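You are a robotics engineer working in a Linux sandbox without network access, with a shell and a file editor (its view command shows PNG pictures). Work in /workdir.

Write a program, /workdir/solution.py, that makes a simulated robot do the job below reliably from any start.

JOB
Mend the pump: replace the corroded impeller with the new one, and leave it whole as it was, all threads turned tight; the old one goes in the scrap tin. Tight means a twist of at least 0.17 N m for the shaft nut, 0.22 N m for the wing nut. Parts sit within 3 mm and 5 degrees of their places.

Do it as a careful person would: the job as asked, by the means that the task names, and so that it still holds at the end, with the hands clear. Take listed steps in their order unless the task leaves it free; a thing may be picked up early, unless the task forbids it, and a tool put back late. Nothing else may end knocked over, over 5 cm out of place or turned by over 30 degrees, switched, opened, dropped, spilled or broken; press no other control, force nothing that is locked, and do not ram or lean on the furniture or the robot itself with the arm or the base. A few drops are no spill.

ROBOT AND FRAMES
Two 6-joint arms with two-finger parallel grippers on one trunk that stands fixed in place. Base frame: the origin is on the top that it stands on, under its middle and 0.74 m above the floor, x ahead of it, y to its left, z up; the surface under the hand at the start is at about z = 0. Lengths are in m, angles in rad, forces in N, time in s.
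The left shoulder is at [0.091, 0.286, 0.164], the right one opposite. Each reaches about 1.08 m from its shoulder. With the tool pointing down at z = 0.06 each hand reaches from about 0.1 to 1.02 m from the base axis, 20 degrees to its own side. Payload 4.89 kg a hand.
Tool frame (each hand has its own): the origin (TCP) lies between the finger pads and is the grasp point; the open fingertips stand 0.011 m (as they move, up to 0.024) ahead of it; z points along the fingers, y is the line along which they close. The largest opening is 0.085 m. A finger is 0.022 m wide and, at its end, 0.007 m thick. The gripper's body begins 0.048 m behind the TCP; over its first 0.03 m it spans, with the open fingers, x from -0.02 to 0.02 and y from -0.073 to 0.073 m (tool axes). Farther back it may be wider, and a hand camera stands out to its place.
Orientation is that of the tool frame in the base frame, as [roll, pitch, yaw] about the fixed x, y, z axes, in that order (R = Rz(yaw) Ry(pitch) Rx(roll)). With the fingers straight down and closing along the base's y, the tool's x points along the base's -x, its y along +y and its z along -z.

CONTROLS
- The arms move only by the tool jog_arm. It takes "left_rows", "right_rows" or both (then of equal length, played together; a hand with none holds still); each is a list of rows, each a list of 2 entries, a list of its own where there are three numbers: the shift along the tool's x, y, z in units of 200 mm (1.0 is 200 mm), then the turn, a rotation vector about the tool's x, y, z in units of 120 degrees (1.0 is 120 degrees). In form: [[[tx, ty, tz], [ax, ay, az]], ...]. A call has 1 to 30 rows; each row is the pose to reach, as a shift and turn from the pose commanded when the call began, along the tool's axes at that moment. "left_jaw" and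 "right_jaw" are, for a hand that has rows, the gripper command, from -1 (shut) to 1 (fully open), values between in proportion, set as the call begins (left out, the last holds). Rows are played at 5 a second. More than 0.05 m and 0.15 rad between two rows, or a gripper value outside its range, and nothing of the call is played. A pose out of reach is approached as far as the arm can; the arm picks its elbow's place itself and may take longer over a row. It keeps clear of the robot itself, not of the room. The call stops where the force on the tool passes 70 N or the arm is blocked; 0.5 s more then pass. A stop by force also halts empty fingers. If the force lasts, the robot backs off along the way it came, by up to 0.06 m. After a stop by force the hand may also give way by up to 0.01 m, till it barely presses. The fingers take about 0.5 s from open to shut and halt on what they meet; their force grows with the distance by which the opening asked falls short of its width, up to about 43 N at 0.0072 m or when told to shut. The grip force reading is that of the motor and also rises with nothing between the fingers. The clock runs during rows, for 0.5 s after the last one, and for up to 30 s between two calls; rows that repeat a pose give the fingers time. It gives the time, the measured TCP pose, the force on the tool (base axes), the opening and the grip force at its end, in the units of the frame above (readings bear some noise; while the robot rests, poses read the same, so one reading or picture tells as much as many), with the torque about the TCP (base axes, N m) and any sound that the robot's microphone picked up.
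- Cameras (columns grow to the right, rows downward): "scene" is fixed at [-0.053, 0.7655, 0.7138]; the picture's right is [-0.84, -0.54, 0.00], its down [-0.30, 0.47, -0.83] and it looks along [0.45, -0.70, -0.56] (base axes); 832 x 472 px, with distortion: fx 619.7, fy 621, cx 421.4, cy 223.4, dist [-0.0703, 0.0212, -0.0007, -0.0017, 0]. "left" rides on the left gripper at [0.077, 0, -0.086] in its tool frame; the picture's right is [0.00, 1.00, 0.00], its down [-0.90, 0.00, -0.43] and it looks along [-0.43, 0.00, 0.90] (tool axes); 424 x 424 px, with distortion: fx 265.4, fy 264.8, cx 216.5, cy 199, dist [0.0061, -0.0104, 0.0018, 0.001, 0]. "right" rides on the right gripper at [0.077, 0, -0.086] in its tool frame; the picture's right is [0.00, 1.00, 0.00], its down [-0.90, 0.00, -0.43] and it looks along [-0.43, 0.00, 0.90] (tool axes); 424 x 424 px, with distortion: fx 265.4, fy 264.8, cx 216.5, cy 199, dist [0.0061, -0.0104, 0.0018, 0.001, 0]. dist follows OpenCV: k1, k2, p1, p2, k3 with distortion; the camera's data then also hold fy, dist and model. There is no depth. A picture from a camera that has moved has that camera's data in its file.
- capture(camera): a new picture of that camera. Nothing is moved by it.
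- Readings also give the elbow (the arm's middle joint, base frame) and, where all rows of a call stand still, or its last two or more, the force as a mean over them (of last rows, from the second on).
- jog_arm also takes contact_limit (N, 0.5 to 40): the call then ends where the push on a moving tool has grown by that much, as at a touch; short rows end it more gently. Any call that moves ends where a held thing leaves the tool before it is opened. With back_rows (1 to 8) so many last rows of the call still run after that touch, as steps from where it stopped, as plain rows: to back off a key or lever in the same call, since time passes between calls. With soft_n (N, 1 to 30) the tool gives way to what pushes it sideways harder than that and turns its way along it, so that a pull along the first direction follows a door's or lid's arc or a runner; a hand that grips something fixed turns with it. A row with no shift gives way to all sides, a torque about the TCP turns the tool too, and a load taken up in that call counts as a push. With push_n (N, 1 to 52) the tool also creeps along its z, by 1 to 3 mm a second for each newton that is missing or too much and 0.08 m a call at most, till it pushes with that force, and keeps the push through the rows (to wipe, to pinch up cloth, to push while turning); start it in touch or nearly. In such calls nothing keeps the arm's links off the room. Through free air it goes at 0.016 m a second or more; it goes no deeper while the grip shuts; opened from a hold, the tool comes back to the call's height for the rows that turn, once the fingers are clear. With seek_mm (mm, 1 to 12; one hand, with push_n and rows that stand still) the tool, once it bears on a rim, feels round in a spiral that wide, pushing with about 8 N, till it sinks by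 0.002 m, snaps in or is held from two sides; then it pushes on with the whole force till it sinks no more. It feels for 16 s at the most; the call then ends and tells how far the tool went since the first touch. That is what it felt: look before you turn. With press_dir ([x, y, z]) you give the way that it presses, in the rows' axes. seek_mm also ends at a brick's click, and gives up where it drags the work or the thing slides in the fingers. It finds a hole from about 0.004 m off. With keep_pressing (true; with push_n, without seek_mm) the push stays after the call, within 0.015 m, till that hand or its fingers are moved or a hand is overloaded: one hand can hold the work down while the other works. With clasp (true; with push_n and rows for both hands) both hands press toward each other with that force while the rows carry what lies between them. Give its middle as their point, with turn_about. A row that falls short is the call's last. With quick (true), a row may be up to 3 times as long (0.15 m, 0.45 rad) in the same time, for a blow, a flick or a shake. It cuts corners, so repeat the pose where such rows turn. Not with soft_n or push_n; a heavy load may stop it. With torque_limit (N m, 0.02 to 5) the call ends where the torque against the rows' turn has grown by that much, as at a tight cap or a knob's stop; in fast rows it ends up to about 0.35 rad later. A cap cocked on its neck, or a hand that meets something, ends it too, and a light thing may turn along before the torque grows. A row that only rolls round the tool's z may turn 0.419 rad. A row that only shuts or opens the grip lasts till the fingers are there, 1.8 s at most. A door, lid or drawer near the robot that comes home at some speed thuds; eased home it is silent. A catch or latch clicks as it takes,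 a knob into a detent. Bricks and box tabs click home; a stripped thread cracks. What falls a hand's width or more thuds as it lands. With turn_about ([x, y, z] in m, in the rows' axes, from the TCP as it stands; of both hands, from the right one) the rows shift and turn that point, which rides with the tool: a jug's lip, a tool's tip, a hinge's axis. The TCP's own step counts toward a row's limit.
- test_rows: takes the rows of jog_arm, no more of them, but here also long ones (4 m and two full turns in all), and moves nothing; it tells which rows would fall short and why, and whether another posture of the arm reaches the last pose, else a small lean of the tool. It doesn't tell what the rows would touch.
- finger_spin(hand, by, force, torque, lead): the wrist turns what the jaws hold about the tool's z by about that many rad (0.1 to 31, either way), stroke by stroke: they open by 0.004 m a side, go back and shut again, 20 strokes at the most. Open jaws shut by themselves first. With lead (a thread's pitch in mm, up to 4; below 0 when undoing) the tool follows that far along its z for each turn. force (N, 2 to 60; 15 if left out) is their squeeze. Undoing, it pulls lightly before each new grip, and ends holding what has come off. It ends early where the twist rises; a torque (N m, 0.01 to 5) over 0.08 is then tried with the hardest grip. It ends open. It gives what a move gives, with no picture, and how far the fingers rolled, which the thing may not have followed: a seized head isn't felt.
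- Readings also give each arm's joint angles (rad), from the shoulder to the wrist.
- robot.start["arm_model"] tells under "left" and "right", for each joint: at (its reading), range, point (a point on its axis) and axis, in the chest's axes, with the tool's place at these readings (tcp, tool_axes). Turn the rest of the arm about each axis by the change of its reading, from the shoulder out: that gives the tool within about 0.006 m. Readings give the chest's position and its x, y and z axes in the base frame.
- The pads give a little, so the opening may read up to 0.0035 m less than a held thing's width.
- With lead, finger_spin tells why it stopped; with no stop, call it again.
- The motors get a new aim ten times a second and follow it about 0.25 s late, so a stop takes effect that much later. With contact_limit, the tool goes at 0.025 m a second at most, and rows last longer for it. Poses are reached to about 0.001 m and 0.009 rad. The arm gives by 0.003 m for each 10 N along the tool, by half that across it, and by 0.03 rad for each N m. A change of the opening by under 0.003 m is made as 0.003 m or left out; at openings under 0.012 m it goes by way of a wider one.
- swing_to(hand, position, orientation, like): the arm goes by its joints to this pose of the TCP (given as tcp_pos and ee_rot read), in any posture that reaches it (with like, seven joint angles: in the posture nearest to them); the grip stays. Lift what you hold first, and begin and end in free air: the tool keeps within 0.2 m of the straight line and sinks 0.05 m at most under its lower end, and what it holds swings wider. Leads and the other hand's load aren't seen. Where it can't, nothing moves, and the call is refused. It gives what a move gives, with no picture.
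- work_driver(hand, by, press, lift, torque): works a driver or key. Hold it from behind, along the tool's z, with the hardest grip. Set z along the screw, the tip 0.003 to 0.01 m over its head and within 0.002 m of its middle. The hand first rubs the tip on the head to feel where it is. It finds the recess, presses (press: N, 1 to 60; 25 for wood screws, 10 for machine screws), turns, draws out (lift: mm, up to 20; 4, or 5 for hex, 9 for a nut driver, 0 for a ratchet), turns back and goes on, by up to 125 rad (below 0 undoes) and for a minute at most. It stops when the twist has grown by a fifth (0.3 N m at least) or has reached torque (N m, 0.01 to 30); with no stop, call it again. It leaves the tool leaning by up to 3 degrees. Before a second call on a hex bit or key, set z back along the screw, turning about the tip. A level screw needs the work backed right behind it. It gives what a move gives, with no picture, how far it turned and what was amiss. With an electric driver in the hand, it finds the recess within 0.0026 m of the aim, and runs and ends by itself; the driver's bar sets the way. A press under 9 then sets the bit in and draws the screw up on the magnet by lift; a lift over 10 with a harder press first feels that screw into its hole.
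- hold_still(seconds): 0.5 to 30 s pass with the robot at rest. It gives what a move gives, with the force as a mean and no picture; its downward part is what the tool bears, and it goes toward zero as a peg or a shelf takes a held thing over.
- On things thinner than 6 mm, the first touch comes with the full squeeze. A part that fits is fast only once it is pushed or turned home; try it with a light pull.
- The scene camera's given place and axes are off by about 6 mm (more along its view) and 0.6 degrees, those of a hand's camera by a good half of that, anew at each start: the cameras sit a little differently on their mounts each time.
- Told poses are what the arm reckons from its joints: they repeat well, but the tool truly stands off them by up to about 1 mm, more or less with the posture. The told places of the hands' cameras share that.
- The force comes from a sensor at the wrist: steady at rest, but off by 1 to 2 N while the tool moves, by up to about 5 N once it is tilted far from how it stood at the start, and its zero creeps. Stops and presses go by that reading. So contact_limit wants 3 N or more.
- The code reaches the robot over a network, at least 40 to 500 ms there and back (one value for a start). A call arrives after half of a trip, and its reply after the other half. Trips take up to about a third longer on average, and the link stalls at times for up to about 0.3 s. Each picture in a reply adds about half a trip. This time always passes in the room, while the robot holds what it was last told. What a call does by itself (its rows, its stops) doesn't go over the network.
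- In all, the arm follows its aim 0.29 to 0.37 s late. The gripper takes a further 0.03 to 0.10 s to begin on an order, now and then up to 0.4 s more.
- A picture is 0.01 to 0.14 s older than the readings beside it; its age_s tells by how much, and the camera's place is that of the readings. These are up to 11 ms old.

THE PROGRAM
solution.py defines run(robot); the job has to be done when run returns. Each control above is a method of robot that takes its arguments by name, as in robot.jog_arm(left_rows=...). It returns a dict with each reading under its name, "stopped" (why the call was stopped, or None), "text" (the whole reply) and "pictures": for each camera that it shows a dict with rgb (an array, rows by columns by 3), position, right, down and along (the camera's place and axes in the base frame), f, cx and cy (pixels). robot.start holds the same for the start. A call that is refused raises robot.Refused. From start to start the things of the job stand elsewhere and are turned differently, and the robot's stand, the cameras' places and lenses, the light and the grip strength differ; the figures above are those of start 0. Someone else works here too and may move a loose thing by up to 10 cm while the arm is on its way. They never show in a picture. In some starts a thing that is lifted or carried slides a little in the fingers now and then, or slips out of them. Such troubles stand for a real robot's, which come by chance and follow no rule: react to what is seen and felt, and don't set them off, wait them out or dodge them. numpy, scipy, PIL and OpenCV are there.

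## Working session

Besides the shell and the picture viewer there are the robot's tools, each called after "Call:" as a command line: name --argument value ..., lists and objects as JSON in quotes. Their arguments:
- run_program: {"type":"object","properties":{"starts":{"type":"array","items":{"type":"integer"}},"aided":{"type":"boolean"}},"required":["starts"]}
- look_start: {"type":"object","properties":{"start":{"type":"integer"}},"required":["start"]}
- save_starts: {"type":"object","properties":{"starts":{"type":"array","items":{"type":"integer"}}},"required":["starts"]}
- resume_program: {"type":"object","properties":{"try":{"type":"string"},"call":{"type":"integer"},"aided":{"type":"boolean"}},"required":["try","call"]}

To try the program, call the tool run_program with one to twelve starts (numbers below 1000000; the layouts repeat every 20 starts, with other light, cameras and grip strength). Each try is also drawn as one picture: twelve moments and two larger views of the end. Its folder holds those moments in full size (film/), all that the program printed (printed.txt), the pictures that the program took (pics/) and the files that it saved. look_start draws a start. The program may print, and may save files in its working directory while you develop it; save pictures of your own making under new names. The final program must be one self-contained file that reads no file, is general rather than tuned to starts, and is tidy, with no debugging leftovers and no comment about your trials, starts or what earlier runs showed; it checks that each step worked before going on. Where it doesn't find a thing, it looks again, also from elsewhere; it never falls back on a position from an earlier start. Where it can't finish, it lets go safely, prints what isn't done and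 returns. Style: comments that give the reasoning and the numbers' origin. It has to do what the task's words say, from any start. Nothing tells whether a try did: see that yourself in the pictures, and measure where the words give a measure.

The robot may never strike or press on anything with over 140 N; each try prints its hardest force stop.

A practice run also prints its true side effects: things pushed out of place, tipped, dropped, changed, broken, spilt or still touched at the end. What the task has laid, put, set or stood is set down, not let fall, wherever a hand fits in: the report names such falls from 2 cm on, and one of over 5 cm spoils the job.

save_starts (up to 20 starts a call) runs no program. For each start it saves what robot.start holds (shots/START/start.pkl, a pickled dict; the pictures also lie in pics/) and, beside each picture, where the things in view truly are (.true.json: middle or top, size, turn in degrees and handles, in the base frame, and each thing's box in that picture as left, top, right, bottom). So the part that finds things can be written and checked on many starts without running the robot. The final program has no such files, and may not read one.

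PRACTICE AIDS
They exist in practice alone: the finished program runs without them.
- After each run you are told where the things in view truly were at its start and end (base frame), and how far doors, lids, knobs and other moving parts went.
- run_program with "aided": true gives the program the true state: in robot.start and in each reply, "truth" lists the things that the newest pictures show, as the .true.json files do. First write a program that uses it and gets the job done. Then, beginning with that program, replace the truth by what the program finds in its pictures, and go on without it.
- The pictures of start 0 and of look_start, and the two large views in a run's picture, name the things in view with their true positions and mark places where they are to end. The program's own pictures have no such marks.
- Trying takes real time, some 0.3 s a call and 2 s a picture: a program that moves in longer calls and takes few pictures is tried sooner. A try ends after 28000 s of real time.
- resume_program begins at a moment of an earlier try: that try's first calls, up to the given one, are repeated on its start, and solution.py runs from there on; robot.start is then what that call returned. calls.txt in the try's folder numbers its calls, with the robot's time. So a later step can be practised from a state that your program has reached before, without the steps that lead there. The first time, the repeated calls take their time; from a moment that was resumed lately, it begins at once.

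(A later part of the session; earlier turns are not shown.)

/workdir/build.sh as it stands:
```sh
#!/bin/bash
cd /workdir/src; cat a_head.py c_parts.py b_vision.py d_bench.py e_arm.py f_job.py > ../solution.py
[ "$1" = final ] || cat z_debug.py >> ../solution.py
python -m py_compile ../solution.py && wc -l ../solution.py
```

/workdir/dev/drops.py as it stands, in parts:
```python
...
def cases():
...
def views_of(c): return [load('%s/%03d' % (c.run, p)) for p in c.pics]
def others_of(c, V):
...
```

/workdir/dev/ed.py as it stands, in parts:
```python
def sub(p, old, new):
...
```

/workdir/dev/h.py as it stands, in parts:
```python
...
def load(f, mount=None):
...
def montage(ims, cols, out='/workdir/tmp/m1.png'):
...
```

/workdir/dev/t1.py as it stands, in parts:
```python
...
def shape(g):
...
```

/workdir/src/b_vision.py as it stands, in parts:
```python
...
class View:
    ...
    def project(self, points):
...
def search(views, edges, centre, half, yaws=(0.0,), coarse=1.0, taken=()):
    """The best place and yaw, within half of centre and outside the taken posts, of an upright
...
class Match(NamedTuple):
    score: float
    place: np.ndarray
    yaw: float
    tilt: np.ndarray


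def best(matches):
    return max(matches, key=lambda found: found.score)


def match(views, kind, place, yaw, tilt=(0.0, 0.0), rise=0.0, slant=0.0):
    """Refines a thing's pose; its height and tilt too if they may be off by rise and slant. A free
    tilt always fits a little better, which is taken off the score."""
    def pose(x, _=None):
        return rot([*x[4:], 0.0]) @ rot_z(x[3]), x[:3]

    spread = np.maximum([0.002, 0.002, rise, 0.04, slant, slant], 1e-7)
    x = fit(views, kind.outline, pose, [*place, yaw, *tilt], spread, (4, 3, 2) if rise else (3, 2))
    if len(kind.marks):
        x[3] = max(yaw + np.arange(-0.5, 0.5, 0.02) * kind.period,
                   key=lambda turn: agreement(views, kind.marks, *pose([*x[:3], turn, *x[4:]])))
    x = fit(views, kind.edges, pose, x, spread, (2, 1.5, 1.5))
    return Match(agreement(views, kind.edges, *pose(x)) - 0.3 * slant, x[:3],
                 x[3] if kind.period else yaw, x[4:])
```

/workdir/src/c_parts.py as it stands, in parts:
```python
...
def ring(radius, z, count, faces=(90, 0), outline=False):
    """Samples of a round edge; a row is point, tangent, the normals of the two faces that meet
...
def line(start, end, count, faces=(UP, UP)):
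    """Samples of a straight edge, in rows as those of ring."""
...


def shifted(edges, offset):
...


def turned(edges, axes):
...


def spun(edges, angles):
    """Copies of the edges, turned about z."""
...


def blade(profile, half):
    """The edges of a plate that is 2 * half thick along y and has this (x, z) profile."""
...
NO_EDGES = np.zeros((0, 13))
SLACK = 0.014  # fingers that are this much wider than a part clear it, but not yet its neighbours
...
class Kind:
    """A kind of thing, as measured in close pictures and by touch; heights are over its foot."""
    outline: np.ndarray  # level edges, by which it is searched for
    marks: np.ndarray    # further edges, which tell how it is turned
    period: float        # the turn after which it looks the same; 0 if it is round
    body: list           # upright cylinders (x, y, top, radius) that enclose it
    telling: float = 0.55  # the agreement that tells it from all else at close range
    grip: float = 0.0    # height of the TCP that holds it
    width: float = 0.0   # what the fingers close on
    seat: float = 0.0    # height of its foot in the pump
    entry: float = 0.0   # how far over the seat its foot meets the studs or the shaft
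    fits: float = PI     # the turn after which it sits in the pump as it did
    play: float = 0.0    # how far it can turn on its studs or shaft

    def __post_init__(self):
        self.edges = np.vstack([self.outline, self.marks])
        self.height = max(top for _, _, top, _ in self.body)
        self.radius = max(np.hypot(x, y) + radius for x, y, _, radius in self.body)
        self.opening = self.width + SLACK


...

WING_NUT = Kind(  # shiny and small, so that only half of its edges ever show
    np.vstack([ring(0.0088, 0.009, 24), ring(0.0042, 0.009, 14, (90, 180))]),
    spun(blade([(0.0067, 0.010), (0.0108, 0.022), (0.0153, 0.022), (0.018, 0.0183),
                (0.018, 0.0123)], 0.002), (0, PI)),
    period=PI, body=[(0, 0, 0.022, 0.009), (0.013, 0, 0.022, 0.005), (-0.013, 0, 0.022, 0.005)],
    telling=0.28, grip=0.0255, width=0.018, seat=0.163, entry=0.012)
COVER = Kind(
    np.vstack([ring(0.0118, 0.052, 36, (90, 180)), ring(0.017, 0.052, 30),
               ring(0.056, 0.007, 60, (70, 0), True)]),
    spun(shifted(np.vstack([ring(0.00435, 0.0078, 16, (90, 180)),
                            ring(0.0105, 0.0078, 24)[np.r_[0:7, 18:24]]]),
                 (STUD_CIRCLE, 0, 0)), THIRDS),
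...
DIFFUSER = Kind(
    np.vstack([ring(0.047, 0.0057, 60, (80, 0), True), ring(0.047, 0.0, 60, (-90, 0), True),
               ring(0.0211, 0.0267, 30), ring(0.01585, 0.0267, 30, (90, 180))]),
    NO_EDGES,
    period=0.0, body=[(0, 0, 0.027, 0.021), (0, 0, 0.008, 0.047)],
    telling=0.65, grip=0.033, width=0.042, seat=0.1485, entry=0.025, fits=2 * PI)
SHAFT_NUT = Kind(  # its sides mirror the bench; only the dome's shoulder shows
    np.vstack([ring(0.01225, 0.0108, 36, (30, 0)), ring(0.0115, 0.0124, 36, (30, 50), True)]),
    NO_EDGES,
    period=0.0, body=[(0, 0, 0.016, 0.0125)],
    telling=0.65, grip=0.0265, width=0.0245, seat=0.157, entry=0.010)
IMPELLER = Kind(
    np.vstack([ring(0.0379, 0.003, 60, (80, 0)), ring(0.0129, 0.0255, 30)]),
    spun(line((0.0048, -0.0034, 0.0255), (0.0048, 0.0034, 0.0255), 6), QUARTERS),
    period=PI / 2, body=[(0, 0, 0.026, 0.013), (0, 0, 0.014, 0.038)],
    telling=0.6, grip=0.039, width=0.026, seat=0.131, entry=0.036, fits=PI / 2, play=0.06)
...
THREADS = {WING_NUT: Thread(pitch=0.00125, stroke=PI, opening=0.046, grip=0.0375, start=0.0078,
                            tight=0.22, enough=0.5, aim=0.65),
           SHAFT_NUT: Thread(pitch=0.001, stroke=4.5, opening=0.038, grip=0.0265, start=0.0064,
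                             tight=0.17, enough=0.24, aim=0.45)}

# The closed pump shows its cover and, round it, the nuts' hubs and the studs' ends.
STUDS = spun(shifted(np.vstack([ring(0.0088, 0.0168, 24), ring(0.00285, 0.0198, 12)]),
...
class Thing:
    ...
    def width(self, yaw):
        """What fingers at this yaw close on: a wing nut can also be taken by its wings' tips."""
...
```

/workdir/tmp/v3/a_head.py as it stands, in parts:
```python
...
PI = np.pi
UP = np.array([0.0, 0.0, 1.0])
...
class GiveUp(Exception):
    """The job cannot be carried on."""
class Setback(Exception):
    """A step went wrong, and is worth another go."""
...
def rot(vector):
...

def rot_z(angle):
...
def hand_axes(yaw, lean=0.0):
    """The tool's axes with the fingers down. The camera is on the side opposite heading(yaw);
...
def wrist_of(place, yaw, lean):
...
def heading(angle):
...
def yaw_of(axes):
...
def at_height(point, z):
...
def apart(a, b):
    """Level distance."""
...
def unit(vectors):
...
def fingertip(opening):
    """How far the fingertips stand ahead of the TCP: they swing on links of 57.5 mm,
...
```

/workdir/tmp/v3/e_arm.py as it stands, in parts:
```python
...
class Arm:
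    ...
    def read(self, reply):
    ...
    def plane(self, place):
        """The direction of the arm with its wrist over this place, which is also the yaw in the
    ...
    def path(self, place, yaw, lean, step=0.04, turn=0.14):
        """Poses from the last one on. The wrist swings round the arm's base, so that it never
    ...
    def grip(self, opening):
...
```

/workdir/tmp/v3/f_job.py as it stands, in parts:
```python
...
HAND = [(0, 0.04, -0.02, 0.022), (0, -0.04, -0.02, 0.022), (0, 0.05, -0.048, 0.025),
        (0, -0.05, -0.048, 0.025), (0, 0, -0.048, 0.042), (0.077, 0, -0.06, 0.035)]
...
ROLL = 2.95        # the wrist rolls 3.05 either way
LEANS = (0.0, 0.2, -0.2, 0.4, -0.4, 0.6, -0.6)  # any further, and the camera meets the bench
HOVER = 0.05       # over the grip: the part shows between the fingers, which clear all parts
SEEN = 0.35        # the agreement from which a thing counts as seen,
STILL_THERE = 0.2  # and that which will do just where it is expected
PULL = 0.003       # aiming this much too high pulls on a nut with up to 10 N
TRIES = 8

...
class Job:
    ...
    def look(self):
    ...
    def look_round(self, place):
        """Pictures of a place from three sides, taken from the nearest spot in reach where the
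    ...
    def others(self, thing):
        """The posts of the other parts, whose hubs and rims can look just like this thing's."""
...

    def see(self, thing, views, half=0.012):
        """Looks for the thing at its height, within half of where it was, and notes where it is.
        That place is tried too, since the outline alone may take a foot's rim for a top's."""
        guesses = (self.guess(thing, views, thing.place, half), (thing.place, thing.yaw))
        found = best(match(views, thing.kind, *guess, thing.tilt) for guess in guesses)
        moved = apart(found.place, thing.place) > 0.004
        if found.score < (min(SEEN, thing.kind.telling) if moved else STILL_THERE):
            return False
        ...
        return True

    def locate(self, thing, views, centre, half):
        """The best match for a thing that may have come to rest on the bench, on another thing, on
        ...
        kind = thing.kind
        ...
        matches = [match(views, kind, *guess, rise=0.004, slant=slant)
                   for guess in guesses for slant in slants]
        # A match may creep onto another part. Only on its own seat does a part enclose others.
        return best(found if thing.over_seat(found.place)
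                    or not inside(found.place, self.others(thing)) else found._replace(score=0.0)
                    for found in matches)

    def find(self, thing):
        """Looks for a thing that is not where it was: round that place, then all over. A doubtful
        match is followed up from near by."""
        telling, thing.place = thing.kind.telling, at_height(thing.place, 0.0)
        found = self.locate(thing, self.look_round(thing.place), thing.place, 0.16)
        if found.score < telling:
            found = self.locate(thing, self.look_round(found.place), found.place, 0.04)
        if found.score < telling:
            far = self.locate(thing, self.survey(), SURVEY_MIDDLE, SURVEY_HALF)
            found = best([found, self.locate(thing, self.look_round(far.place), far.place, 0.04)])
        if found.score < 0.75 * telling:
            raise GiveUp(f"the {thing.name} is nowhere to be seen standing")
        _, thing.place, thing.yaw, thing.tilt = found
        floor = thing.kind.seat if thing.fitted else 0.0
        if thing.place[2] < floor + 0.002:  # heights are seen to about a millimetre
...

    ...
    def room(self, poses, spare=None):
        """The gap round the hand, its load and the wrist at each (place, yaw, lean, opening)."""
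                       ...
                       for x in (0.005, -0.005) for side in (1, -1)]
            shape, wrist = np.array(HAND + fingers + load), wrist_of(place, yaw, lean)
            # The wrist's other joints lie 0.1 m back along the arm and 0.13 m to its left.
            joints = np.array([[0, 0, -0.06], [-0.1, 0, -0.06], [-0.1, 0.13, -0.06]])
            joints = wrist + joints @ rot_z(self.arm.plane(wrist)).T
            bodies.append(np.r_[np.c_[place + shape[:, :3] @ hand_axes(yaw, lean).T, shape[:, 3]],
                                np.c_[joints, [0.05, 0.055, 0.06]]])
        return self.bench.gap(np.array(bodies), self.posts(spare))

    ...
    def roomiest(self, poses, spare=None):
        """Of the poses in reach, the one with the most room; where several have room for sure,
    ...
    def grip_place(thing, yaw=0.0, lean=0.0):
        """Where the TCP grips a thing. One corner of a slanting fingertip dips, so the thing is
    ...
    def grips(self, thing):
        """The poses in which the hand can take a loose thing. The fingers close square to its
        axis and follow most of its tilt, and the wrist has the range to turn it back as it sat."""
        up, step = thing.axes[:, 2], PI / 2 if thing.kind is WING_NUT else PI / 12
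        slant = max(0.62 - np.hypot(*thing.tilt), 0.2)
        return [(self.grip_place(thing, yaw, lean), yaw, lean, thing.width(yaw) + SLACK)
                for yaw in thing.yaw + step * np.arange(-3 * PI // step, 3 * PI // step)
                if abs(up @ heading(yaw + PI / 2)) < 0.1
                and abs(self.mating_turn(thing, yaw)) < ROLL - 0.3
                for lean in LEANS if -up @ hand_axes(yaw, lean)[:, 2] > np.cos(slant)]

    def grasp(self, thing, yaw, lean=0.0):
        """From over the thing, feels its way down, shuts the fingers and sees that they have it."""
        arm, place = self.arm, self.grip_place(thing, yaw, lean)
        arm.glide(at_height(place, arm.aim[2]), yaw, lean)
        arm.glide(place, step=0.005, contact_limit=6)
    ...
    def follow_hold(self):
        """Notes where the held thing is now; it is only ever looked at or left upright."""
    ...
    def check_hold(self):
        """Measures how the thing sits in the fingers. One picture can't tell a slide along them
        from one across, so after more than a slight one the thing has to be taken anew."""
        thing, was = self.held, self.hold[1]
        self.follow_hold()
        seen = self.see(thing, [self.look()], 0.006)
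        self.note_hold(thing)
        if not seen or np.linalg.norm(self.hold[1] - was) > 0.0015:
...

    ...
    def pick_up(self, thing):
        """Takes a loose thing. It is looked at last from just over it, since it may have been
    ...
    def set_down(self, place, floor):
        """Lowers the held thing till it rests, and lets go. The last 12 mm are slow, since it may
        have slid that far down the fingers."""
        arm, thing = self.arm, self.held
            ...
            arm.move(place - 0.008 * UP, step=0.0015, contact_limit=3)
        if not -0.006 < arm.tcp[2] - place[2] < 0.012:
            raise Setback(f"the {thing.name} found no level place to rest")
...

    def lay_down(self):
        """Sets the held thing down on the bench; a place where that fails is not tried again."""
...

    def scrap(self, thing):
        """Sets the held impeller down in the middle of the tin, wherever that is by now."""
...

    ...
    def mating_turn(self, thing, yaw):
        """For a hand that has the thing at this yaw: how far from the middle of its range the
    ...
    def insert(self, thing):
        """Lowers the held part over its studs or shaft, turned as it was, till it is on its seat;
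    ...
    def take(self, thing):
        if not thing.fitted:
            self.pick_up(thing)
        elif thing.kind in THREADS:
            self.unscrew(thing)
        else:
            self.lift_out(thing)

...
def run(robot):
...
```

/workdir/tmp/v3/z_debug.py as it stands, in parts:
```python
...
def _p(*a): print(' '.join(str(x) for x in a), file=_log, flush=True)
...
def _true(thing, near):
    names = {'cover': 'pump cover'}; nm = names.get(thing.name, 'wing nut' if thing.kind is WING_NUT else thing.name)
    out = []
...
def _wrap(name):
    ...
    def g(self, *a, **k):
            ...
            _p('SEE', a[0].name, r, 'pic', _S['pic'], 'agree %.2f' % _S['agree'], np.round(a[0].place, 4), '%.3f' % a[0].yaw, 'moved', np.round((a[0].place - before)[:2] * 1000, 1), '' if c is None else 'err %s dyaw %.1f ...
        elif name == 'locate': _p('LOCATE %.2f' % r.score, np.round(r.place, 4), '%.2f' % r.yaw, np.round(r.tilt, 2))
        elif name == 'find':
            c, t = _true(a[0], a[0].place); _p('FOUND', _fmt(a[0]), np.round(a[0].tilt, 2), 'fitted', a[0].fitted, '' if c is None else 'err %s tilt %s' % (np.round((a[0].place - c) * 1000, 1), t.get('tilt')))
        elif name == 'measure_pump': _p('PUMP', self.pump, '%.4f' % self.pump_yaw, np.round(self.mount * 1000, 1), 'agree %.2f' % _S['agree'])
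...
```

```bash
cd /workdir; cat > dev/t40.py <<'E'
import sys; sys.path.insert(0,'/workdir/dev')
from h import *
ims=[]
for f in ['020_start100/360','020_start100/364','020_start101/%s'%sys.argv[1]]:
    ims.append(load(f).rgb)
for f in ['020_start106/281','020_start106/300','020_start106/309']:
    v=load(f); ims.append(cv2.resize(v.rgb[130:330,110:310],(424,424),interpolation=cv2.INTER_CUBIC))
montage(ims,3)
E
grep -A2 'check_hold' runs/020_start101/log.txt | grep 'SEE cover'; python dev/t40.py $(grep -A2 'check_hold' runs/020_start101/log.txt | grep 'SEE cover' | head -1 | awk '{print $5}'); grep -h -A2 'check_hold' runs/01[67]*/log.txt runs/020*/log.txt | grep '^SEE' | awk '{n=$2; for(i=1;i<=NF;i++) if($i=="agree") print n, $(i+1)}' | sort | awk '{a[$1]=a[$1]" "$2} END{for(k in a) print k, a[k]}'
```

```text
SEE cover True pic 366 agree 0.82 [0.2402 0.0504 0.2004] 0.004 moved [0.4 0. ] 
shaft  0.38 0.45 0.47 0.50 0.50 0.51 0.51 0.51 0.52 0.52 0.53 0.53 0.54 0.57 0.57 0.59 0.61 0.62 0.64 0.64 0.65 0.65 0.66 0.69 0.69 0.78 0.81 0.82 0.83 0.84 0.85 0.87
new  0.42 0.42 0.75 0.75 0.75 0.75 0.76 0.77 0.77 0.77 0.77 0.77 0.78 0.78 0.78 0.79 0.79 0.80 0.80 0.80 0.80 0.80 0.81 0.81 0.81 0.83 0.84 0.85
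diffuser  0.66 0.68 0.70 0.71 0.71 0.71 0.72 0.72 0.72 0.73 0.73 0.73 0.73 0.74 0.75 0.76 0.77 0.78 0.78 0.78 0.78 0.80 0.80 0.80
wing  0.50 0.52 0.53 0.53 0.53 0.54 0.54 0.54 0.54 0.55 0.55 0.56 0.56 0.56 0.56 0.56 0.57 0.57 0.57 0.57 0.57 0.58 0.58 0.58 0.59 0.59 0.59 0.59 0.60 0.60 0.60 0.60 0.60 0.60 0.61 0.61 0.61 0.61 0.61 0.61 0.62 0.62 0.62 0.62 0.62 0.62 0.62 0.62 0.62 0.62 0.62 0.63 0.63 0.63 0.63 0.63 0.63 0.63 0.64 0.64 0.64 0.64 0.64 0.64 0.64 0.65 0.65 0.65 0.65 0.66 0.66 0.66 0.67
cover  0.39 0.68 0.75 0.76 0.77 0.78 0.78 0.79 0.80 0.80 0.81 0.81 0.81 0.81 0.81 0.82 0.82 0.82 0.83 0.83 0.83 0.83 0.84 0.85
```

View /workdir/tmp/m1.png

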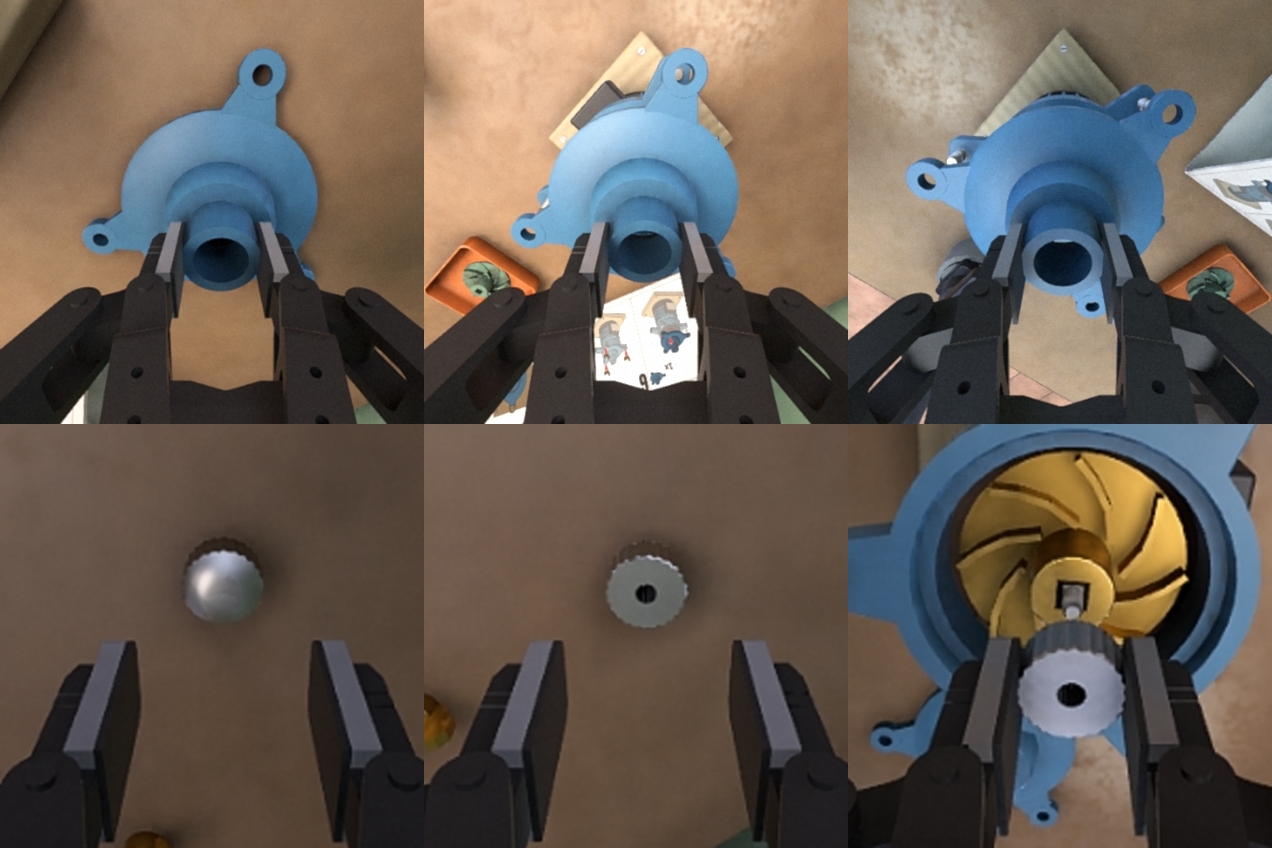

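```bash
cd /workdir; for d in runs/00[5-9]* runs/01[0-4]* runs/01[67]* runs/020*; do [ -f $d/log.txt ] || continue; grep -q 'DROP' $d/log.txt && continue; grep -A1 '^!!.*left the tool' $d/log.txt | grep '^> \|^FOUND' | sed "s|^|$d |" | cut -c1-110; done; echo; for d in runs/01[67]* runs/020*; do grep '^!!' $d/log.txt | grep -v 'left the tool' | sort | uniq -c | sed "s|^|$d |" | cut -c1-140; done
```

```text
runs/014_start24 > recover <shaft nut [0.3008 0.0108 0.    ] 1.570>
runs/014_start39 > recover <new impeller [ 0.0879 -0.0646  0.0503] -0.566>
runs/016_start70 > recover <diffuser plate [ 0.3511 -0.0712  0.    ] -0.002>
runs/017_start60 > recover <new impeller [ 0.2643 -0.0301  0.    ] 0.364>
runs/017_start66 > recover <wing nut 3 [0.2531 0.0358 0.1689] 0.081>
runs/017_start68 > recover <wing nut 1 [ 0.2906 -0.2601  0.0507] 1.310>
runs/017_start74 > recover <shaft nut [0.6805 0.0099 0.0497] -0.118>
runs/020_start100 > recover <wing nut 2 [0.2536 0.2139 0.1708] 1.244>
runs/020_start100 > recover <cover [0.2903 0.15   0.1792] 0.027>
runs/020_start101 > recover <wing nut 1 [0.3136 0.0503 0.1708] 0.903>
runs/020_start102 > recover <shaft nut [0.4399 0.469  0.0498] 1.715>
runs/020_start106 > recover <shaft nut [0.6011 0.4996 0.0491] 1.645>

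runs/016_start70       1 !! Setback: the new impeller is not held square
runs/016_start70       1 !! Setback: the wing nut 2 has slid in the fingers
runs/017_start60       1 !! Setback: the fingers did not close on the wing nut 1
runs/017_start61       1 !! Setback: the new impeller has slid in the fingers
runs/017_start65       1 !! Setback: the new impeller is not held square
runs/017_start66       2 !! Setback: the wing nut 3 has slid in the fingers
runs/017_start74       1 !! GiveUp: the shaft nut found no level place to rest
runs/017_start74       1 !! Setback: the shaft nut does not go in
runs/017_start74      10 !! Setback: the shaft nut found no level place to rest
runs/020_start100       1 !! GiveUp: the cover found no level place to rest
runs/020_start100       1 !! GiveUp: the cover is nowhere to be seen standing
runs/020_start100       1 !! Setback: the cover does not go in
runs/020_start100       9 !! Setback: the cover found no level place to rest
runs/020_start105       1 !! Setback: the new impeller is not held square
runs/020_start106       1 !! GiveUp: the shaft nut does not go in
runs/020_start106       1 !! Setback: the new impeller has slid in the fingers
runs/020_start106       7 !! Setback: the shaft nut does not go in
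```

```bash
cd /workdir; cat dev/rec.py; for d in runs/015* runs/018*; do grep -h '^DROP\|^FOUND\|^!! GiveUp' $d/log.txt | awk '/^DROP/{n=$2; z=$0} /^FOUND/{if(n!=""){t=$NF; print n, t; n=""}} /GiveUp/{print "  ", $0}' ; done | sort | uniq -c | sort -k2,2 -k3,3n | head -60
```

```text
import re, glob, sys
for f in sorted(glob.glob('/workdir/runs/%s*/log.txt' % sys.argv[1])):
    print(f.split('/')[-2]); out = []; n = 0
    for l in open(f):
        m = re.match(r'#(\d+)', l)
        if m: n = int(m[1])
        l = re.sub(r'\s+', ' ', l).strip()
        if l.startswith('DROP'): out.append('#%d ' % n + re.sub(r'from \[ ?\S+ \S+ (\S+?) ?\]', r'z\1', l[5:]))
        elif l.startswith('!!') and 'staged' not in l: out.append('#%d   ' % n + l[:90].replace('Setback: ', ''))
        elif l.startswith('LOCATE') and out: out[-1] += ' L' + l.split()[1]
        elif l.startswith('FOUND'):
            m = re.search(r'\[ ?(\S+) (\S+) (\S+?) ?\] \S+> (\[.*?\]) fitted (\w+) ?(.*)', l)
            if not out: out.append('')
            out[-1] += ' => z%s %s %s %s' % (m[3], m[4] if re.search('[1-9]', m[4]) else '', 'F' if m[5] == 'True' else '', m[6])
    print('\n'.join('  ' + o for o in out[:int(sys.argv[2]) if len(sys.argv) > 2 else 99]))
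      1    !! GiveUp: the fingers did not close on the corroded impeller
      1    !! GiveUp: the fingers did not close on the shaft nut
      2    !! GiveUp: a pose is out of reach
      2    !! GiveUp: the cover is nowhere to be seen
      4 corroded 0
      1 corroded 138
      8 cover 0
      9 diffuser 0
      4 new 0
      7 shaft 0
     24 wing 0
```

```bash
cd /workdir; cat > dev/t41.py <<'E'
import sys, re; sys.path.insert(0,'/workdir/dev')
from h import *
K={'cover':COVER,'diffuser':DIFFUSER,'new':IMPELLER}
R={}
for f in sorted(glob.glob('/workdir/runs/01[67]*/log.txt')+glob.glob('/workdir/runs/020*/log.txt')):
    L=open(f).read().split('\n')
    for i,l in enumerate(L):
        if l.startswith('> check_hold'):
            m=re.match(r'SEE (\w+).* pic (\d+) agree (\S+)',L[i+2])
            if m and m[1] in K:
                v=load(f.split('/')[-2]+'/%03d'%int(m[2])); ax,off=v.d['hold']
                place=v.tcp+v.tool@off; yaw=yaw_of(v.tool@ax)
                r=match([v],K[m[1]],place,yaw,rise=0.004,slant=0.2)
                R.setdefault(m[1],[]).append('%.3f/%s/%.2f'%(r.tilt@v.tool[:2,1],m[3],r.score+0.06))
for k in R: print(k,' '.join(R[k]))
E
python dev/t41.py
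```

```text
new 0.004/0.79/0.77 -0.002/0.85/0.85 -0.004/0.80/0.82 -0.040/0.42/0.45 0.004/0.75/0.75 0.011/0.77/0.78 0.007/0.75/0.74 0.003/0.81/0.80 0.007/0.75/0.75 0.013/0.80/0.79 0.009/0.81/0.82 -0.002/0.78/0.78 0.009/0.76/0.74 0.005/0.77/0.76 0.004/0.81/0.80 0.010/0.77/0.75 0.008/0.75/0.78 0.006/0.80/0.79 0.009/0.80/0.79 0.001/0.78/0.78 0.008/0.83/0.83 0.043/0.42/0.19 0.013/0.79/0.80 0.007/0.78/0.76 0.009/0.77/0.75 0.008/0.80/0.79 0.008/0.84/0.85 0.011/0.77/0.79
diffuser 0.005/0.66/0.67 -0.003/0.78/0.77 -0.001/0.72/0.73 0.000/0.71/0.71 0.004/0.73/0.72 0.001/0.78/0.77 0.002/0.73/0.73 0.006/0.75/0.74 -0.003/0.70/0.72 0.006/0.78/0.78 0.006/0.72/0.74 0.000/0.72/0.71 -0.004/0.68/0.67 0.000/0.78/0.78 -0.002/0.80/0.80 -0.002/0.80/0.80 0.004/0.73/0.72 0.003/0.74/0.73 -0.005/0.71/0.72 0.000/0.76/0.75 -0.002/0.77/0.78 0.003/0.73/0.74 0.003/0.80/0.80 0.002/0.71/0.71
cover -0.003/0.76/0.77 0.004/0.84/0.83 0.006/0.82/0.83 0.002/0.81/0.82 -0.002/0.81/0.81 -0.004/0.77/0.77 -0.005/0.79/0.78 -0.004/0.83/0.83 -0.003/0.68/0.78 0.003/0.81/0.80 0.004/0.82/0.82 -0.002/0.78/0.78 0.000/0.81/0.80 -0.007/0.39/0.39 -0.008/0.82/0.81 -0.005/0.83/0.83 -0.000/0.80/0.80 0.003/0.83/0.84 0.002/0.81/0.79 -0.006/0.80/0.78 0.001/0.78/0.77 -0.005/0.83/0.84 -0.006/0.85/0.84 -0.008/0.75/0.75
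```

```bash
cd /workdir; cat dev/lying.py | head -30; python - <<'E'
import sys; sys.path.insert(0,'/workdir/dev')
from lying import *
for c in C:
    V=views_of(c)
    for t in V[-1].truth:
        if t['name']==c.name and t.get('tilt',0)>20: print(t)
    if c.kind is SHAFT_NUT: 
        ims=[]
        for v in V:
            p=v.project(np.array(c.c)).astype(int); ims.append(cv2.resize(v.rgb[max(p[1]-30,0):p[1]+30,max(p[0]-30,0):p[0]+30],(400,400),interpolation=cv2.INTER_CUBIC))
        montage(ims,3)
E
```

```text
import sys; sys.path.insert(0,'/workdir/dev')
from drops import *
C = [c for c in cases() if c.kind in THREADS and c.tilt > 60 and c.c[2] < 0.03]
if __name__ == '__main__':
    ims = []
    for c in C:
        V = views_of(c); print(c.run, c.name, c.tilt, c.yaw, c.c)
        for v in V[3:]:
            p = v.project(c.c).round().astype(int); im = np.pad(v.rgb, ((40, 40), (40, 40), (0, 0)))[p[1] + 10:p[1] + 70, p[0] + 10:p[0] + 70]
            im = cv2.resize(im, (200, 200), interpolation=cv2.INTER_CUBIC); cv2.putText(im, '%s %d' % (c.run[-2:], c.tilt), (2, 12), 0, 0.45, (255, 255, 255)); ims.append(im)
    montage(ims, 6)
{'name': 'wing nut', 'centre': [0.36, 0.118, 0.007], 'size': [0.036, 0.018, 0.022], 'yaw': -65.0, 'tilt': 118, 'foot_top_z': [-0.006, 0.02]}
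{'name': 'shaft nut', 'centre': [0.413, 0.286, 0.013], 'size': [0.025, 0.025, 0.016], 'yaw': 154.0, 'tilt': 90, 'foot_top_z': [-0.005, 0.03]}
{'name': 'wing nut', 'centre': [0.544, 0.364, 0.007], 'size': [0.036, 0.018, 0.022], 'yaw': -34.0, 'tilt': 118, 'foot_top_z': [-0.006, 0.02]}
{'name': 'wing nut', 'centre': [0.186, 0.084, 0.009], 'size': [0.036, 0.018, 0.022], 'yaw': 21.0, 'tilt': 90, 'foot_top_z': [-0.005, 0.022]}
{'name': 'wing nut', 'centre': [0.186, 0.083, 0.009], 'size': [0.036, 0.018, 0.022], 'yaw': 20.0, 'tilt': 90, 'foot_top_z': [-0.005, 0.022]}
{'name': 'wing nut', 'centre': [0.366, 0.393, 0.007], 'size': [0.036, 0.018, 0.022], 'yaw': 160.0, 'tilt': 118, 'foot_top_z': [-0.006, 0.02]}
{'name': 'wing nut', 'centre': [0.478, 0.398, 0.009], 'size': [0.036, 0.018, 0.022], 'yaw': -105.0, 'tilt': 90, 'foot_top_z': [-0.005, 0.022]}
{'name': 'wing nut', 'centre': [0.58, 0.201, 0.007], 'size': [0.036, 0.018, 0.022], 'yaw': 73.0, 'tilt': 118, 'foot_top_z': [-0.006, 0.02]}
{'name': 'wing nut', 'centre': [0.478, 0.398, 0.009], 'size': [0.036, 0.018, 0.022], 'yaw': -105.0, 'tilt': 90, 'foot_top_z': [-0.005, 0.022]}
{'name': 'wing nut', 'centre': [0.338, 0.122, 0.009], 'size': [0.036, 0.018, 0.022], 'yaw': 48.0, 'tilt': 90, 'foot_top_z': [-0.006, 0.024]}
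{'name': 'wing nut', 'centre': [0.594, 0.379, 0.007], 'size': [0.036, 0.018, 0.022], 'yaw': 178.0, 'tilt': 118, 'foot_top_z': [-0.006, 0.02]}
```

View /workdir/tmp/m1.png

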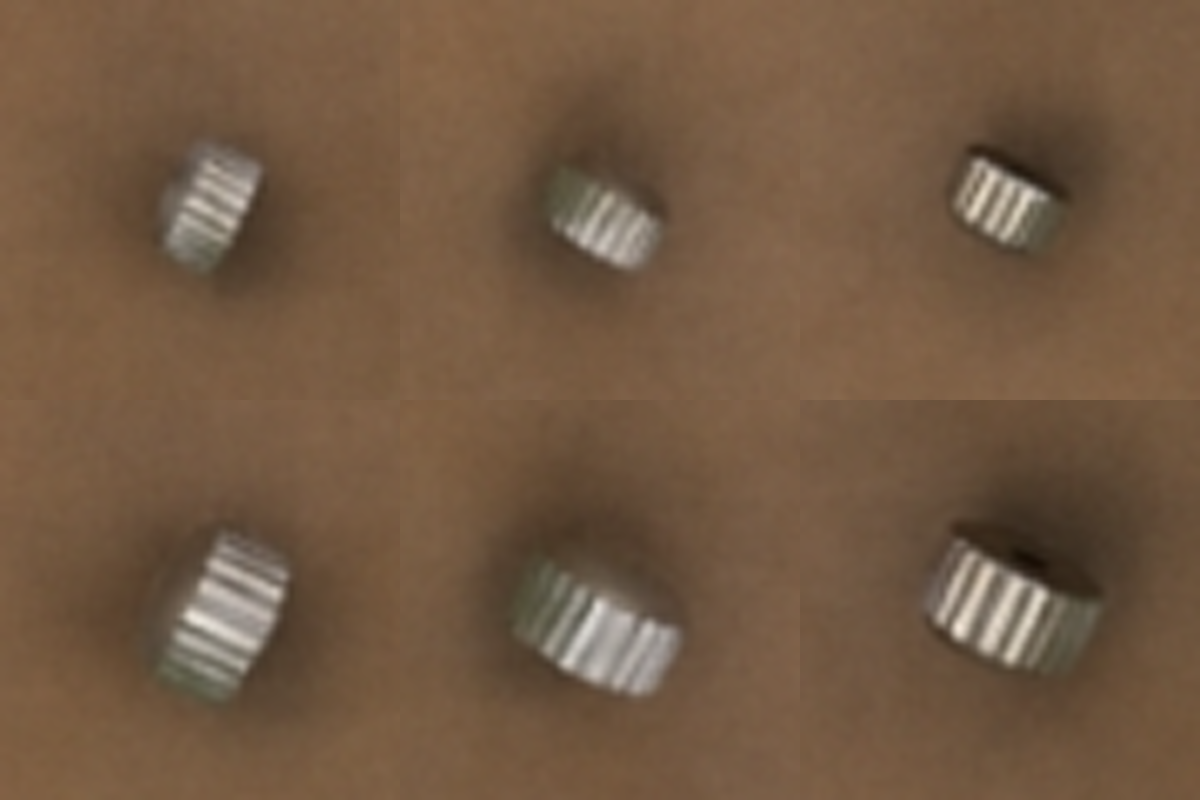

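```bash
cd /workdir; rm -rf tmp/v3b; cp -r src tmp/v3b; cat dev/ed.py; cat > dev/e12.py <<'E'
import sys; sys.path.insert(0,'/workdir/dev')
from ed import sub
sub('c_parts.py', '''    play: float = 0.0    # how far it can turn on its studs or shaft

''', '''    play: float = 0.0    # how far it can turn on its studs or shaft
    tipped: float = 0.0  # for a nut that has fallen over: by how much,
    standing: object = None  # and its kind when upright

''')
sub('c_parts.py', '''WING_NUT = Kind(  # shiny and small, so that only half of its edges ever show
    np.vstack([ring(0.0088, 0.009, 24), ring(0.0042, 0.009, 14, (90, 180))]),
    spun(blade([(0.0067, 0.010), (0.0108, 0.022), (0.0153, 0.022), (0.018, 0.0183),
                (0.018, 0.0123)], 0.002), (0, PI)),
''', '''WING = [(0.0067, 0.010), (0.0108, 0.022), (0.0153, 0.022), (0.018, 0.0183), (0.018, 0.0123),
        (0.0135, 0.005), (0.0088, 0.002)]
WING_NUT = Kind(  # shiny and small, so that only half of its edges ever show
    np.vstack([ring(0.0088, 0.009, 24), ring(0.0042, 0.009, 14, (90, 180))]),
    spun(blade(WING[:5], 0.002), (0, PI)),
''')
sub('c_parts.py', '''# The closed pump shows''', '''
def fallen(nut, edges, degrees, pinch, width, period, telling, lift=0.0):
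    """A nut that has tipped over, so that its base faces along x. Its place is under the point,
    pinch up its axis, where the fingers take it with their tips a millimetre over the bench."""
    edges = turned(shifted(edges, -pinch * UP), rot([0.0, -np.radians(degrees), 0.0]))
    edges = shifted(edges, (lift - edges[:, 2].min()) * UP)
    facing_up = edges[:, [8, 11]].max(1) > -0.3
    return Kind(edges[facing_up], NO_EDGES, period, [(0, 0, edges[:, 2].max(), width / 2)], telling,
                fingertip(width) + 0.001, width, tipped=np.radians(degrees), standing=nut)


# The ways in which a nut comes to rest. On its side the shaft nut shows only its knurl, which
# looks the same from either end.
WINGS = np.vstack([ring(0.0088, 0.009, 24), ring(0.0088, 0.0, 24, (-90, 0)),
                   ring(0.0036, 0.0, 14, (-90, 180)), spun(blade(WING, 0.002), (PI / 2, -PI / 2))])
KNURL = np.vstack([ring(0.01225, 0.0108, 36, (0, 0)), ring(0.01225, 0.0, 36, (0, 0)),
                   spun(line((0.012, 0, 0.001), (0.012, 0, 0.01), 3, [(1, 0, 0)] * 2),
                        np.arange(24) * PI / 12)])
BASE = np.vstack([ring(0.01225, 0.0, 36, (-90, -90)), ring(0.0031, 0.0, 36, (-90, -90))])
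FALLEN = [fallen(WING_NUT, WINGS, 90, 0.015, 0.036, 2 * PI, 0.35),
          fallen(WING_NUT, WINGS, 118, 0.015, 0.036, 2 * PI, 0.35),
          fallen(SHAFT_NUT, KNURL, 90, 0.0054, 0.0245, PI, 0.45),
          fallen(SHAFT_NUT, np.vstack([KNURL, BASE]), 117, 0.0054, 0.0245, 2 * PI, 0.45),
          fallen(SHAFT_NUT, BASE, 180, 0.0054, 0.0245, 0.0, 0.52, lift=0.016)]

# The closed pump shows''')
sub('b_vision.py', '''    score: float
    place: np.ndarray
    yaw: float
    tilt: np.ndarray


def best(matches):
    return max(matches, key=lambda found: found.score)
''', '''    score: float
    kind: Kind
    place: np.ndarray
    yaw: float
    tilt: np.ndarray

    @property
    def certainty(self):
        return self.score / self.kind.telling


def best(matches):
    return max(matches, key=lambda found: found.certainty)
''')
sub('b_vision.py', '''- 0.3 * slant, x[:3],''', '''- 0.3 * slant, kind, x[:3],''')
sub('f_job.py', '''    def see(self, thing, views, half=0.012):''', '''    def see(self, thing, views, half=0.012, least=STILL_THERE):''')
sub('f_job.py', '''        if found.score < (min(SEEN, thing.kind.telling) if moved else STILL_THERE):''', '''        if found.score < (min(SEEN, thing.kind.telling) if moved else least):''')
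sub('f_job.py', '''                   for guess in guesses for slant in slants]
''', '''                   for guess in guesses for slant in slants]
        for lying in (lying for lying in FALLEN if lying.standing is kind):
            yaws = thing.yaw + np.arange(-lying.period / 2, lying.period / 2 + 0.1, 0.2)
            guess = search(views, lying.outline, at_height(centre, 0.0), half, yaws,
                           taken=self.others(thing))
            matches.append(match(views, lying, *guess, rise=0.002))
''')
sub('f_job.py', '''        telling, thing.place = thing.kind.telling, at_height(thing.place, 0.0)
        found = self.locate(thing, self.look_round(thing.place), thing.place, 0.16)
        if found.score < telling:
            found = self.locate(thing, self.look_round(found.place), found.place, 0.04)
        if found.score < telling:
''', '''        thing.kind, thing.place = thing.kind.standing or thing.kind, at_height(thing.place, 0.0)
        found = self.locate(thing, self.look_round(thing.place), thing.place, 0.16)
        if found.certainty < 1:
            found = self.locate(thing, self.look_round(found.place), found.place, 0.04)
        if found.certainty < 1:
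''')
sub('f_job.py', '''        if found.score < 0.75 * telling:
            raise GiveUp(f"the {thing.name} is nowhere to be seen standing")
        _, thing.place, thing.yaw, thing.tilt = found
''', '''        if found.certainty < 0.75:
            raise GiveUp(f"the {thing.name} is nowhere to be seen in a pose that it can be taken in")
        _, thing.kind, thing.place, thing.yaw, thing.tilt = found
''')
sub('f_job.py', '''            shape, wrist = np.array(HAND + fingers + load), wrist_of(place, yaw, lean)
            # The wrist's other joints lie 0.1 m back along the arm and 0.13 m to its left.
            joints = np.array([[0, 0, -0.06], [-0.1, 0, -0.06], [-0.1, 0.13, -0.06]])
            joints = wrist + joints @ rot_z(self.arm.plane(wrist)).T
            bodies.append(np.r_[np.c_[place + shape[:, :3] @ hand_axes(yaw, lean).T, shape[:, 3]],
                                np.c_[joints, [0.05, 0.055, 0.06]]])
''', '''            shape, axes = np.array(HAND + fingers + load), hand_axes(yaw, lean)
            # The wrist's other joints lie 0.1 m back, square to the hand, and 0.13 m to the left.
            wrist = wrist_of(place, yaw, lean)
            left = heading(self.arm.plane(wrist) + PI / 2)
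            back = 0.1 * unit(np.cross(left, axes[:, 2]))
            joints = np.array([wrist, wrist + back, wrist + back + 0.13 * left]) - 0.06 * UP
            bodies.append(np.r_[np.c_[place + shape[:, :3] @ axes.T, shape[:, 3]],
                                np.c_[joints, [0.05, 0.055, 0.06]]])
''')
sub('f_job.py', '''        axis and follow most of its tilt, and the wrist has the range to turn it back as it sat."""
        up, step = thing.axes[:, 2], PI / 2 if thing.kind is WING_NUT else PI / 12
        slant = max(0.62 - np.hypot(*thing.tilt), 0.2)
        return [(self.grip_place(thing, yaw, lean), yaw, lean, thing.width(yaw) + SLACK)
                for yaw in thing.yaw + step * np.arange(-3 * PI // step, 3 * PI // step)
                if abs(up @ heading(yaw + PI / 2)) < 0.1
                and abs(self.mating_turn(thing, yaw)) < ROLL - 0.3
                for lean in LEANS if -up @ hand_axes(yaw, lean)[:, 2] > np.cos(slant)]
''', '''        axis and follow most of its tilt, and the wrist has the range to turn it back as it sat.
        A fallen nut is taken from the side of its top, leaning all the way if there is room."""
        kind, up = thing.kind, thing.axes[:, 2]
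        step = PI if kind.tipped and kind.period else PI / 2 if kind is WING_NUT else PI / 12
        slant = max(0.62 - np.hypot(*thing.tilt), 0.2)
        poses = [(self.grip_place(thing, yaw, lean), yaw, lean, thing.width(yaw) + SLACK)
                 for yaw in thing.yaw + step * np.arange(-4 * PI // step, 4 * PI // step)
                 if abs(up @ heading(yaw + PI / 2)) < 0.1
                 and abs(self.mating_turn(thing, yaw)) < ROLL - 0.3
                 for lean in LEANS if -up @ hand_axes(yaw, lean)[:, 2] > np.cos(slant)]
        steep = [pose for pose in poses if pose[2] * np.cos(pose[1] - thing.yaw) > 0.5]
        return steep if kind.tipped and self.roomiest(steep, thing)[1] > 0 else poses
''')
sub('f_job.py', '''        from one across, so after more than a slight one the thing has to be taken anew."""
        thing, was = self.held, self.hold[1]
        self.follow_hold()
        seen = self.see(thing, [self.look()], 0.006)
''', '''        from one across, so after more than a slight one the thing has to be taken anew. A wide
        part that has tilted shows it by agreeing only half as well as its usual 0.7 to 0.8."""
        thing, was = self.held, self.hold[1]
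        self.follow_hold()
        seen = self.see(thing, [self.look()], 0.006, STILL_THERE if thing.kind in THREADS else 0.5)
''')
sub('f_job.py', '''        have slid that far down the fingers."""''', '''        have slid that far down the fingers; if it has tilted in them, its rim touches sooner."""''')
sub('f_job.py', '''        if not -0.006 < arm.tcp[2] - place[2] < 0.012:''', '''        if not -0.006 < arm.tcp[2] - place[2] < 0.012 + 0.2 * thing.kind.radius:''')
sub('f_job.py', '''    def scrap(self, thing):''', '''    def stand_up(self, nut):
        """Sets a fallen nut down with the hand leaning the other way, which turns it onto its foot,
        or from its head onto its side. The fingers' corner then dips 13 mm under their grip."""
        up = self.hold[0] @ rot([0.0, -nut.kind.tipped, 0.0]) @ UP
        lean = np.clip(np.arctan2(-up[0], -up[2]), *LEAN_LIMITS)
        axes = hand_axes(PI if lean > 0 else 0.0, lean).T
        self.hold = axes, (fingertip(nut.kind.width) - 0.004) * UP - 0.013 * axes[:, 2]
        nut.kind = nut.kind.standing
        self.lay_down()

    def scrap(self, thing):''')
sub('f_job.py', '''            self.pick_up(thing)
        elif thing.kind in THREADS:''', '''            self.pick_up(thing)
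            if thing.kind.tipped:
                self.stand_up(thing)
                raise Setback(f"the {thing.name} has fallen over")  # so it is looked at anew
        elif thing.kind in THREADS:''')
sub('f_job.py', '''LEANS = (0.0, 0.2, -0.2, 0.4, -0.4, 0.6, -0.6)  # any further, and the camera meets the bench
''', '''LEANS = (0.0, 0.2, -0.2, 0.4, -0.4, 0.6, -0.6)
LEAN_LIMITS = (-0.9, 0.6)  # any further, and the wrist or the camera meets the bench
''')
sub('f_job.py', 'TRIES = 8', 'TRIES = 10')
sub('z_debug.py', """_p('LOCATE %.2f' % r.score, np.round(r.place, 4)""", """_p('LOCATE %.2f' % r.score, 'tipped %.0f' % np.degrees(r.kind.tipped), np.round(r.place, 4)""")
sub('z_debug.py', """'wing nut' if thing.kind is WING_NUT else""", """'wing nut' if thing.name.startswith('wing') else""")
sub('z_debug.py', """'fitted', a[0].fitted, ''""", """'fitted', a[0].fitted, 'tipped %.0f' % np.degrees(a[0].kind.tipped), ''""")
E
python dev/e12.py && ./build.sh; cat dev/drops.py
```

```text
def sub(p, old, new):
    p = '/workdir/src/' + p
    s=open(p).read(); assert s.count(old)==1, (p, old, s.count(old)); open(p,'w').write(s.replace(old,new))
1501 ../solution.py
# offline cases from the drop experiment
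import sys, re; sys.path.insert(0, '/workdir/dev')
from h import *
KINDS = {'wing nut': WING_NUT, 'cover': COVER, 'pump cover': COVER, 'diffuser plate': DIFFUSER, 'shaft nut': SHAFT_NUT, 'new impeller': IMPELLER, 'corroded impeller': IMPELLER}
def cases():
    out = []
    for f in sorted(glob.glob('/workdir/runs/015_start*/log.txt')):
        run = f.split('/')[-2]
        for l in open(f):
            if l.startswith('PUMP'): pump = np.array(re.search(r'\[(.*?)\]', l)[1].split(), float)
            m = re.match(r'DROP (.*?) from \[(.*?)\] rel .* pics (\[.*?\]) (\(.*\))', l)
            if m:
                c, _, tilt, _, yaw, ft = eval(m[4]); name = m[1].rstrip(' 123')
                out.append(SimpleNamespace(run=run, name=name, kind=KINDS[name], at=np.array(m[2].split(), float), pics=eval(m[3]), c=np.array(c), tilt=tilt, yaw=yaw, foot=ft[0], pump=pump))
    return out
def views_of(c): return [load('%s/%03d' % (c.run, p)) for p in c.pics]
def others_of(c, V):
    out = []
    for v in V:
        for t in v.truth or []:
            if t['name'] in KINDS and 'centre' in t:
                p = np.array(t['centre'], float)
                if np.linalg.norm(p - c.c) < 0.003 and KINDS[t['name']] is c.kind: continue
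                if t['name'] == 'pump cover': p = p - 0.014 * heading(np.radians(t['yaw'] + 90))
                p[2] = t['foot_top_z'][0]
                if not any(o.name == t['name'] and np.linalg.norm(o.place - p) < 0.004 for o in out): out.append(Thing(t['name'], KINDS[t['name']], p, np.radians(t['yaw'])))
    return out
```

```bash
cd /workdir; cat > dev/t42.py <<'E'
import sys; sys.path.insert(0,'/workdir/dev')
from drops import *
from multiprocessing import Pool
C=[c for c in cases() if c.kind in THREADS and c.c[2]<0.03]
def work(c):
    V=views_of(c); taken=[p for o in others_of(c,V) for p in o.posts]; out='%s %-5s %3d'%(c.run[-2:],c.name[:5],c.tilt)
    for W,cen,half in ((V[:3],c.at,0.16),(V[3:],c.c,0.04)):
        out+=' |'
        ms=[best(match(W,c.kind,*search(W,c.kind.outline,at_height(cen,z),half,taken=taken),rise=0.004) for z in np.arange(0,0.035,0.008))]
        for k in FALLEN:
            if k.standing is c.kind:
                ms.append(match(W,k,*search(W,k.outline,at_height(cen,0),half,np.arange(-k.period/2,k.period/2+0.1,0.2),taken=taken),rise=0.002))
        for m in ms: out+=' %.2f%s%s'%(m.score,'' if apart(m.place,c.c)<0.012 else 'x','*' if m is best(ms) else '')
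    return out
if __name__=='__main__':
    t0=time.time()
    for o in sorted(Pool(2).map(work,C),key=lambda o:o[3:12]): print(o)
    print(time.time()-t0)
E
OMP_NUM_THREADS=1 python dev/t42.py
```

```text
41 shaft   0 | 0.89* | 0.47*
41 shaft   0 | 0.81* | 0.42*
42 shaft   0 | 0.63* | 0.79*
42 shaft   0 | 0.94* | 0.93*
49 shaft   0 | 0.91* | 0.58*
49 shaft   0 | 0.92* | 0.38*
41 shaft  90 | 0.60* | 0.53*
40 wing    0 | 0.16* | 0.18*
40 wing    0 | 0.25x* | 0.16x*
41 wing    0 | 0.15* | 0.17*
42 wing    0 | 0.21x* | 0.15*
42 wing    0 | 0.17* | 0.15*
42 wing    0 | 0.24x* | 0.14*
42 wing    0 | 0.29x* | 0.16*
43 wing    0 | 0.18x* | 0.16*
44 wing    0 | 0.33* | 0.15*
47 wing    0 | 0.18x* | 0.16*
47 wing    0 | 0.14* | 0.13*
47 wing    0 | 0.26x* | 0.19*
49 wing    0 | 0.18x* | 0.11*
49 wing    0 | 0.25x* | 0.18*
49 wing    0 | 0.16x* | 0.13x*
49 wing    0 | 0.24x* | 0.15*
53 wing    0 | 0.27x* | 0.15*
53 wing    0 | 0.17* | 0.20*
56 wing    0 | 0.19* | 0.17*
57 wing    0 | 0.34* | 0.17*
57 wing    0 | 0.22x* | 0.19*
57 wing    0 | 0.29x* | 0.19*
57 wing    0 | 0.22x* | 0.22x*
57 wing    0 | 0.26x* | 0.17*
44 wing   90 | 0.21* | 0.18*
49 wing   90 | 0.17x* | 0.21x*
50 wing   90 | 0.17x* | 0.10x*
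41 wing  118 | 0.18x* | 0.11*
42 wing  118 | 0.17x* | 0.10*
44 wing  118 | 0.18x* | 0.14x*
49 wing  118 | 0.26x* | 0.18*
53 wing  118 | 0.21* | 0.17x*
22.25465440750122
```

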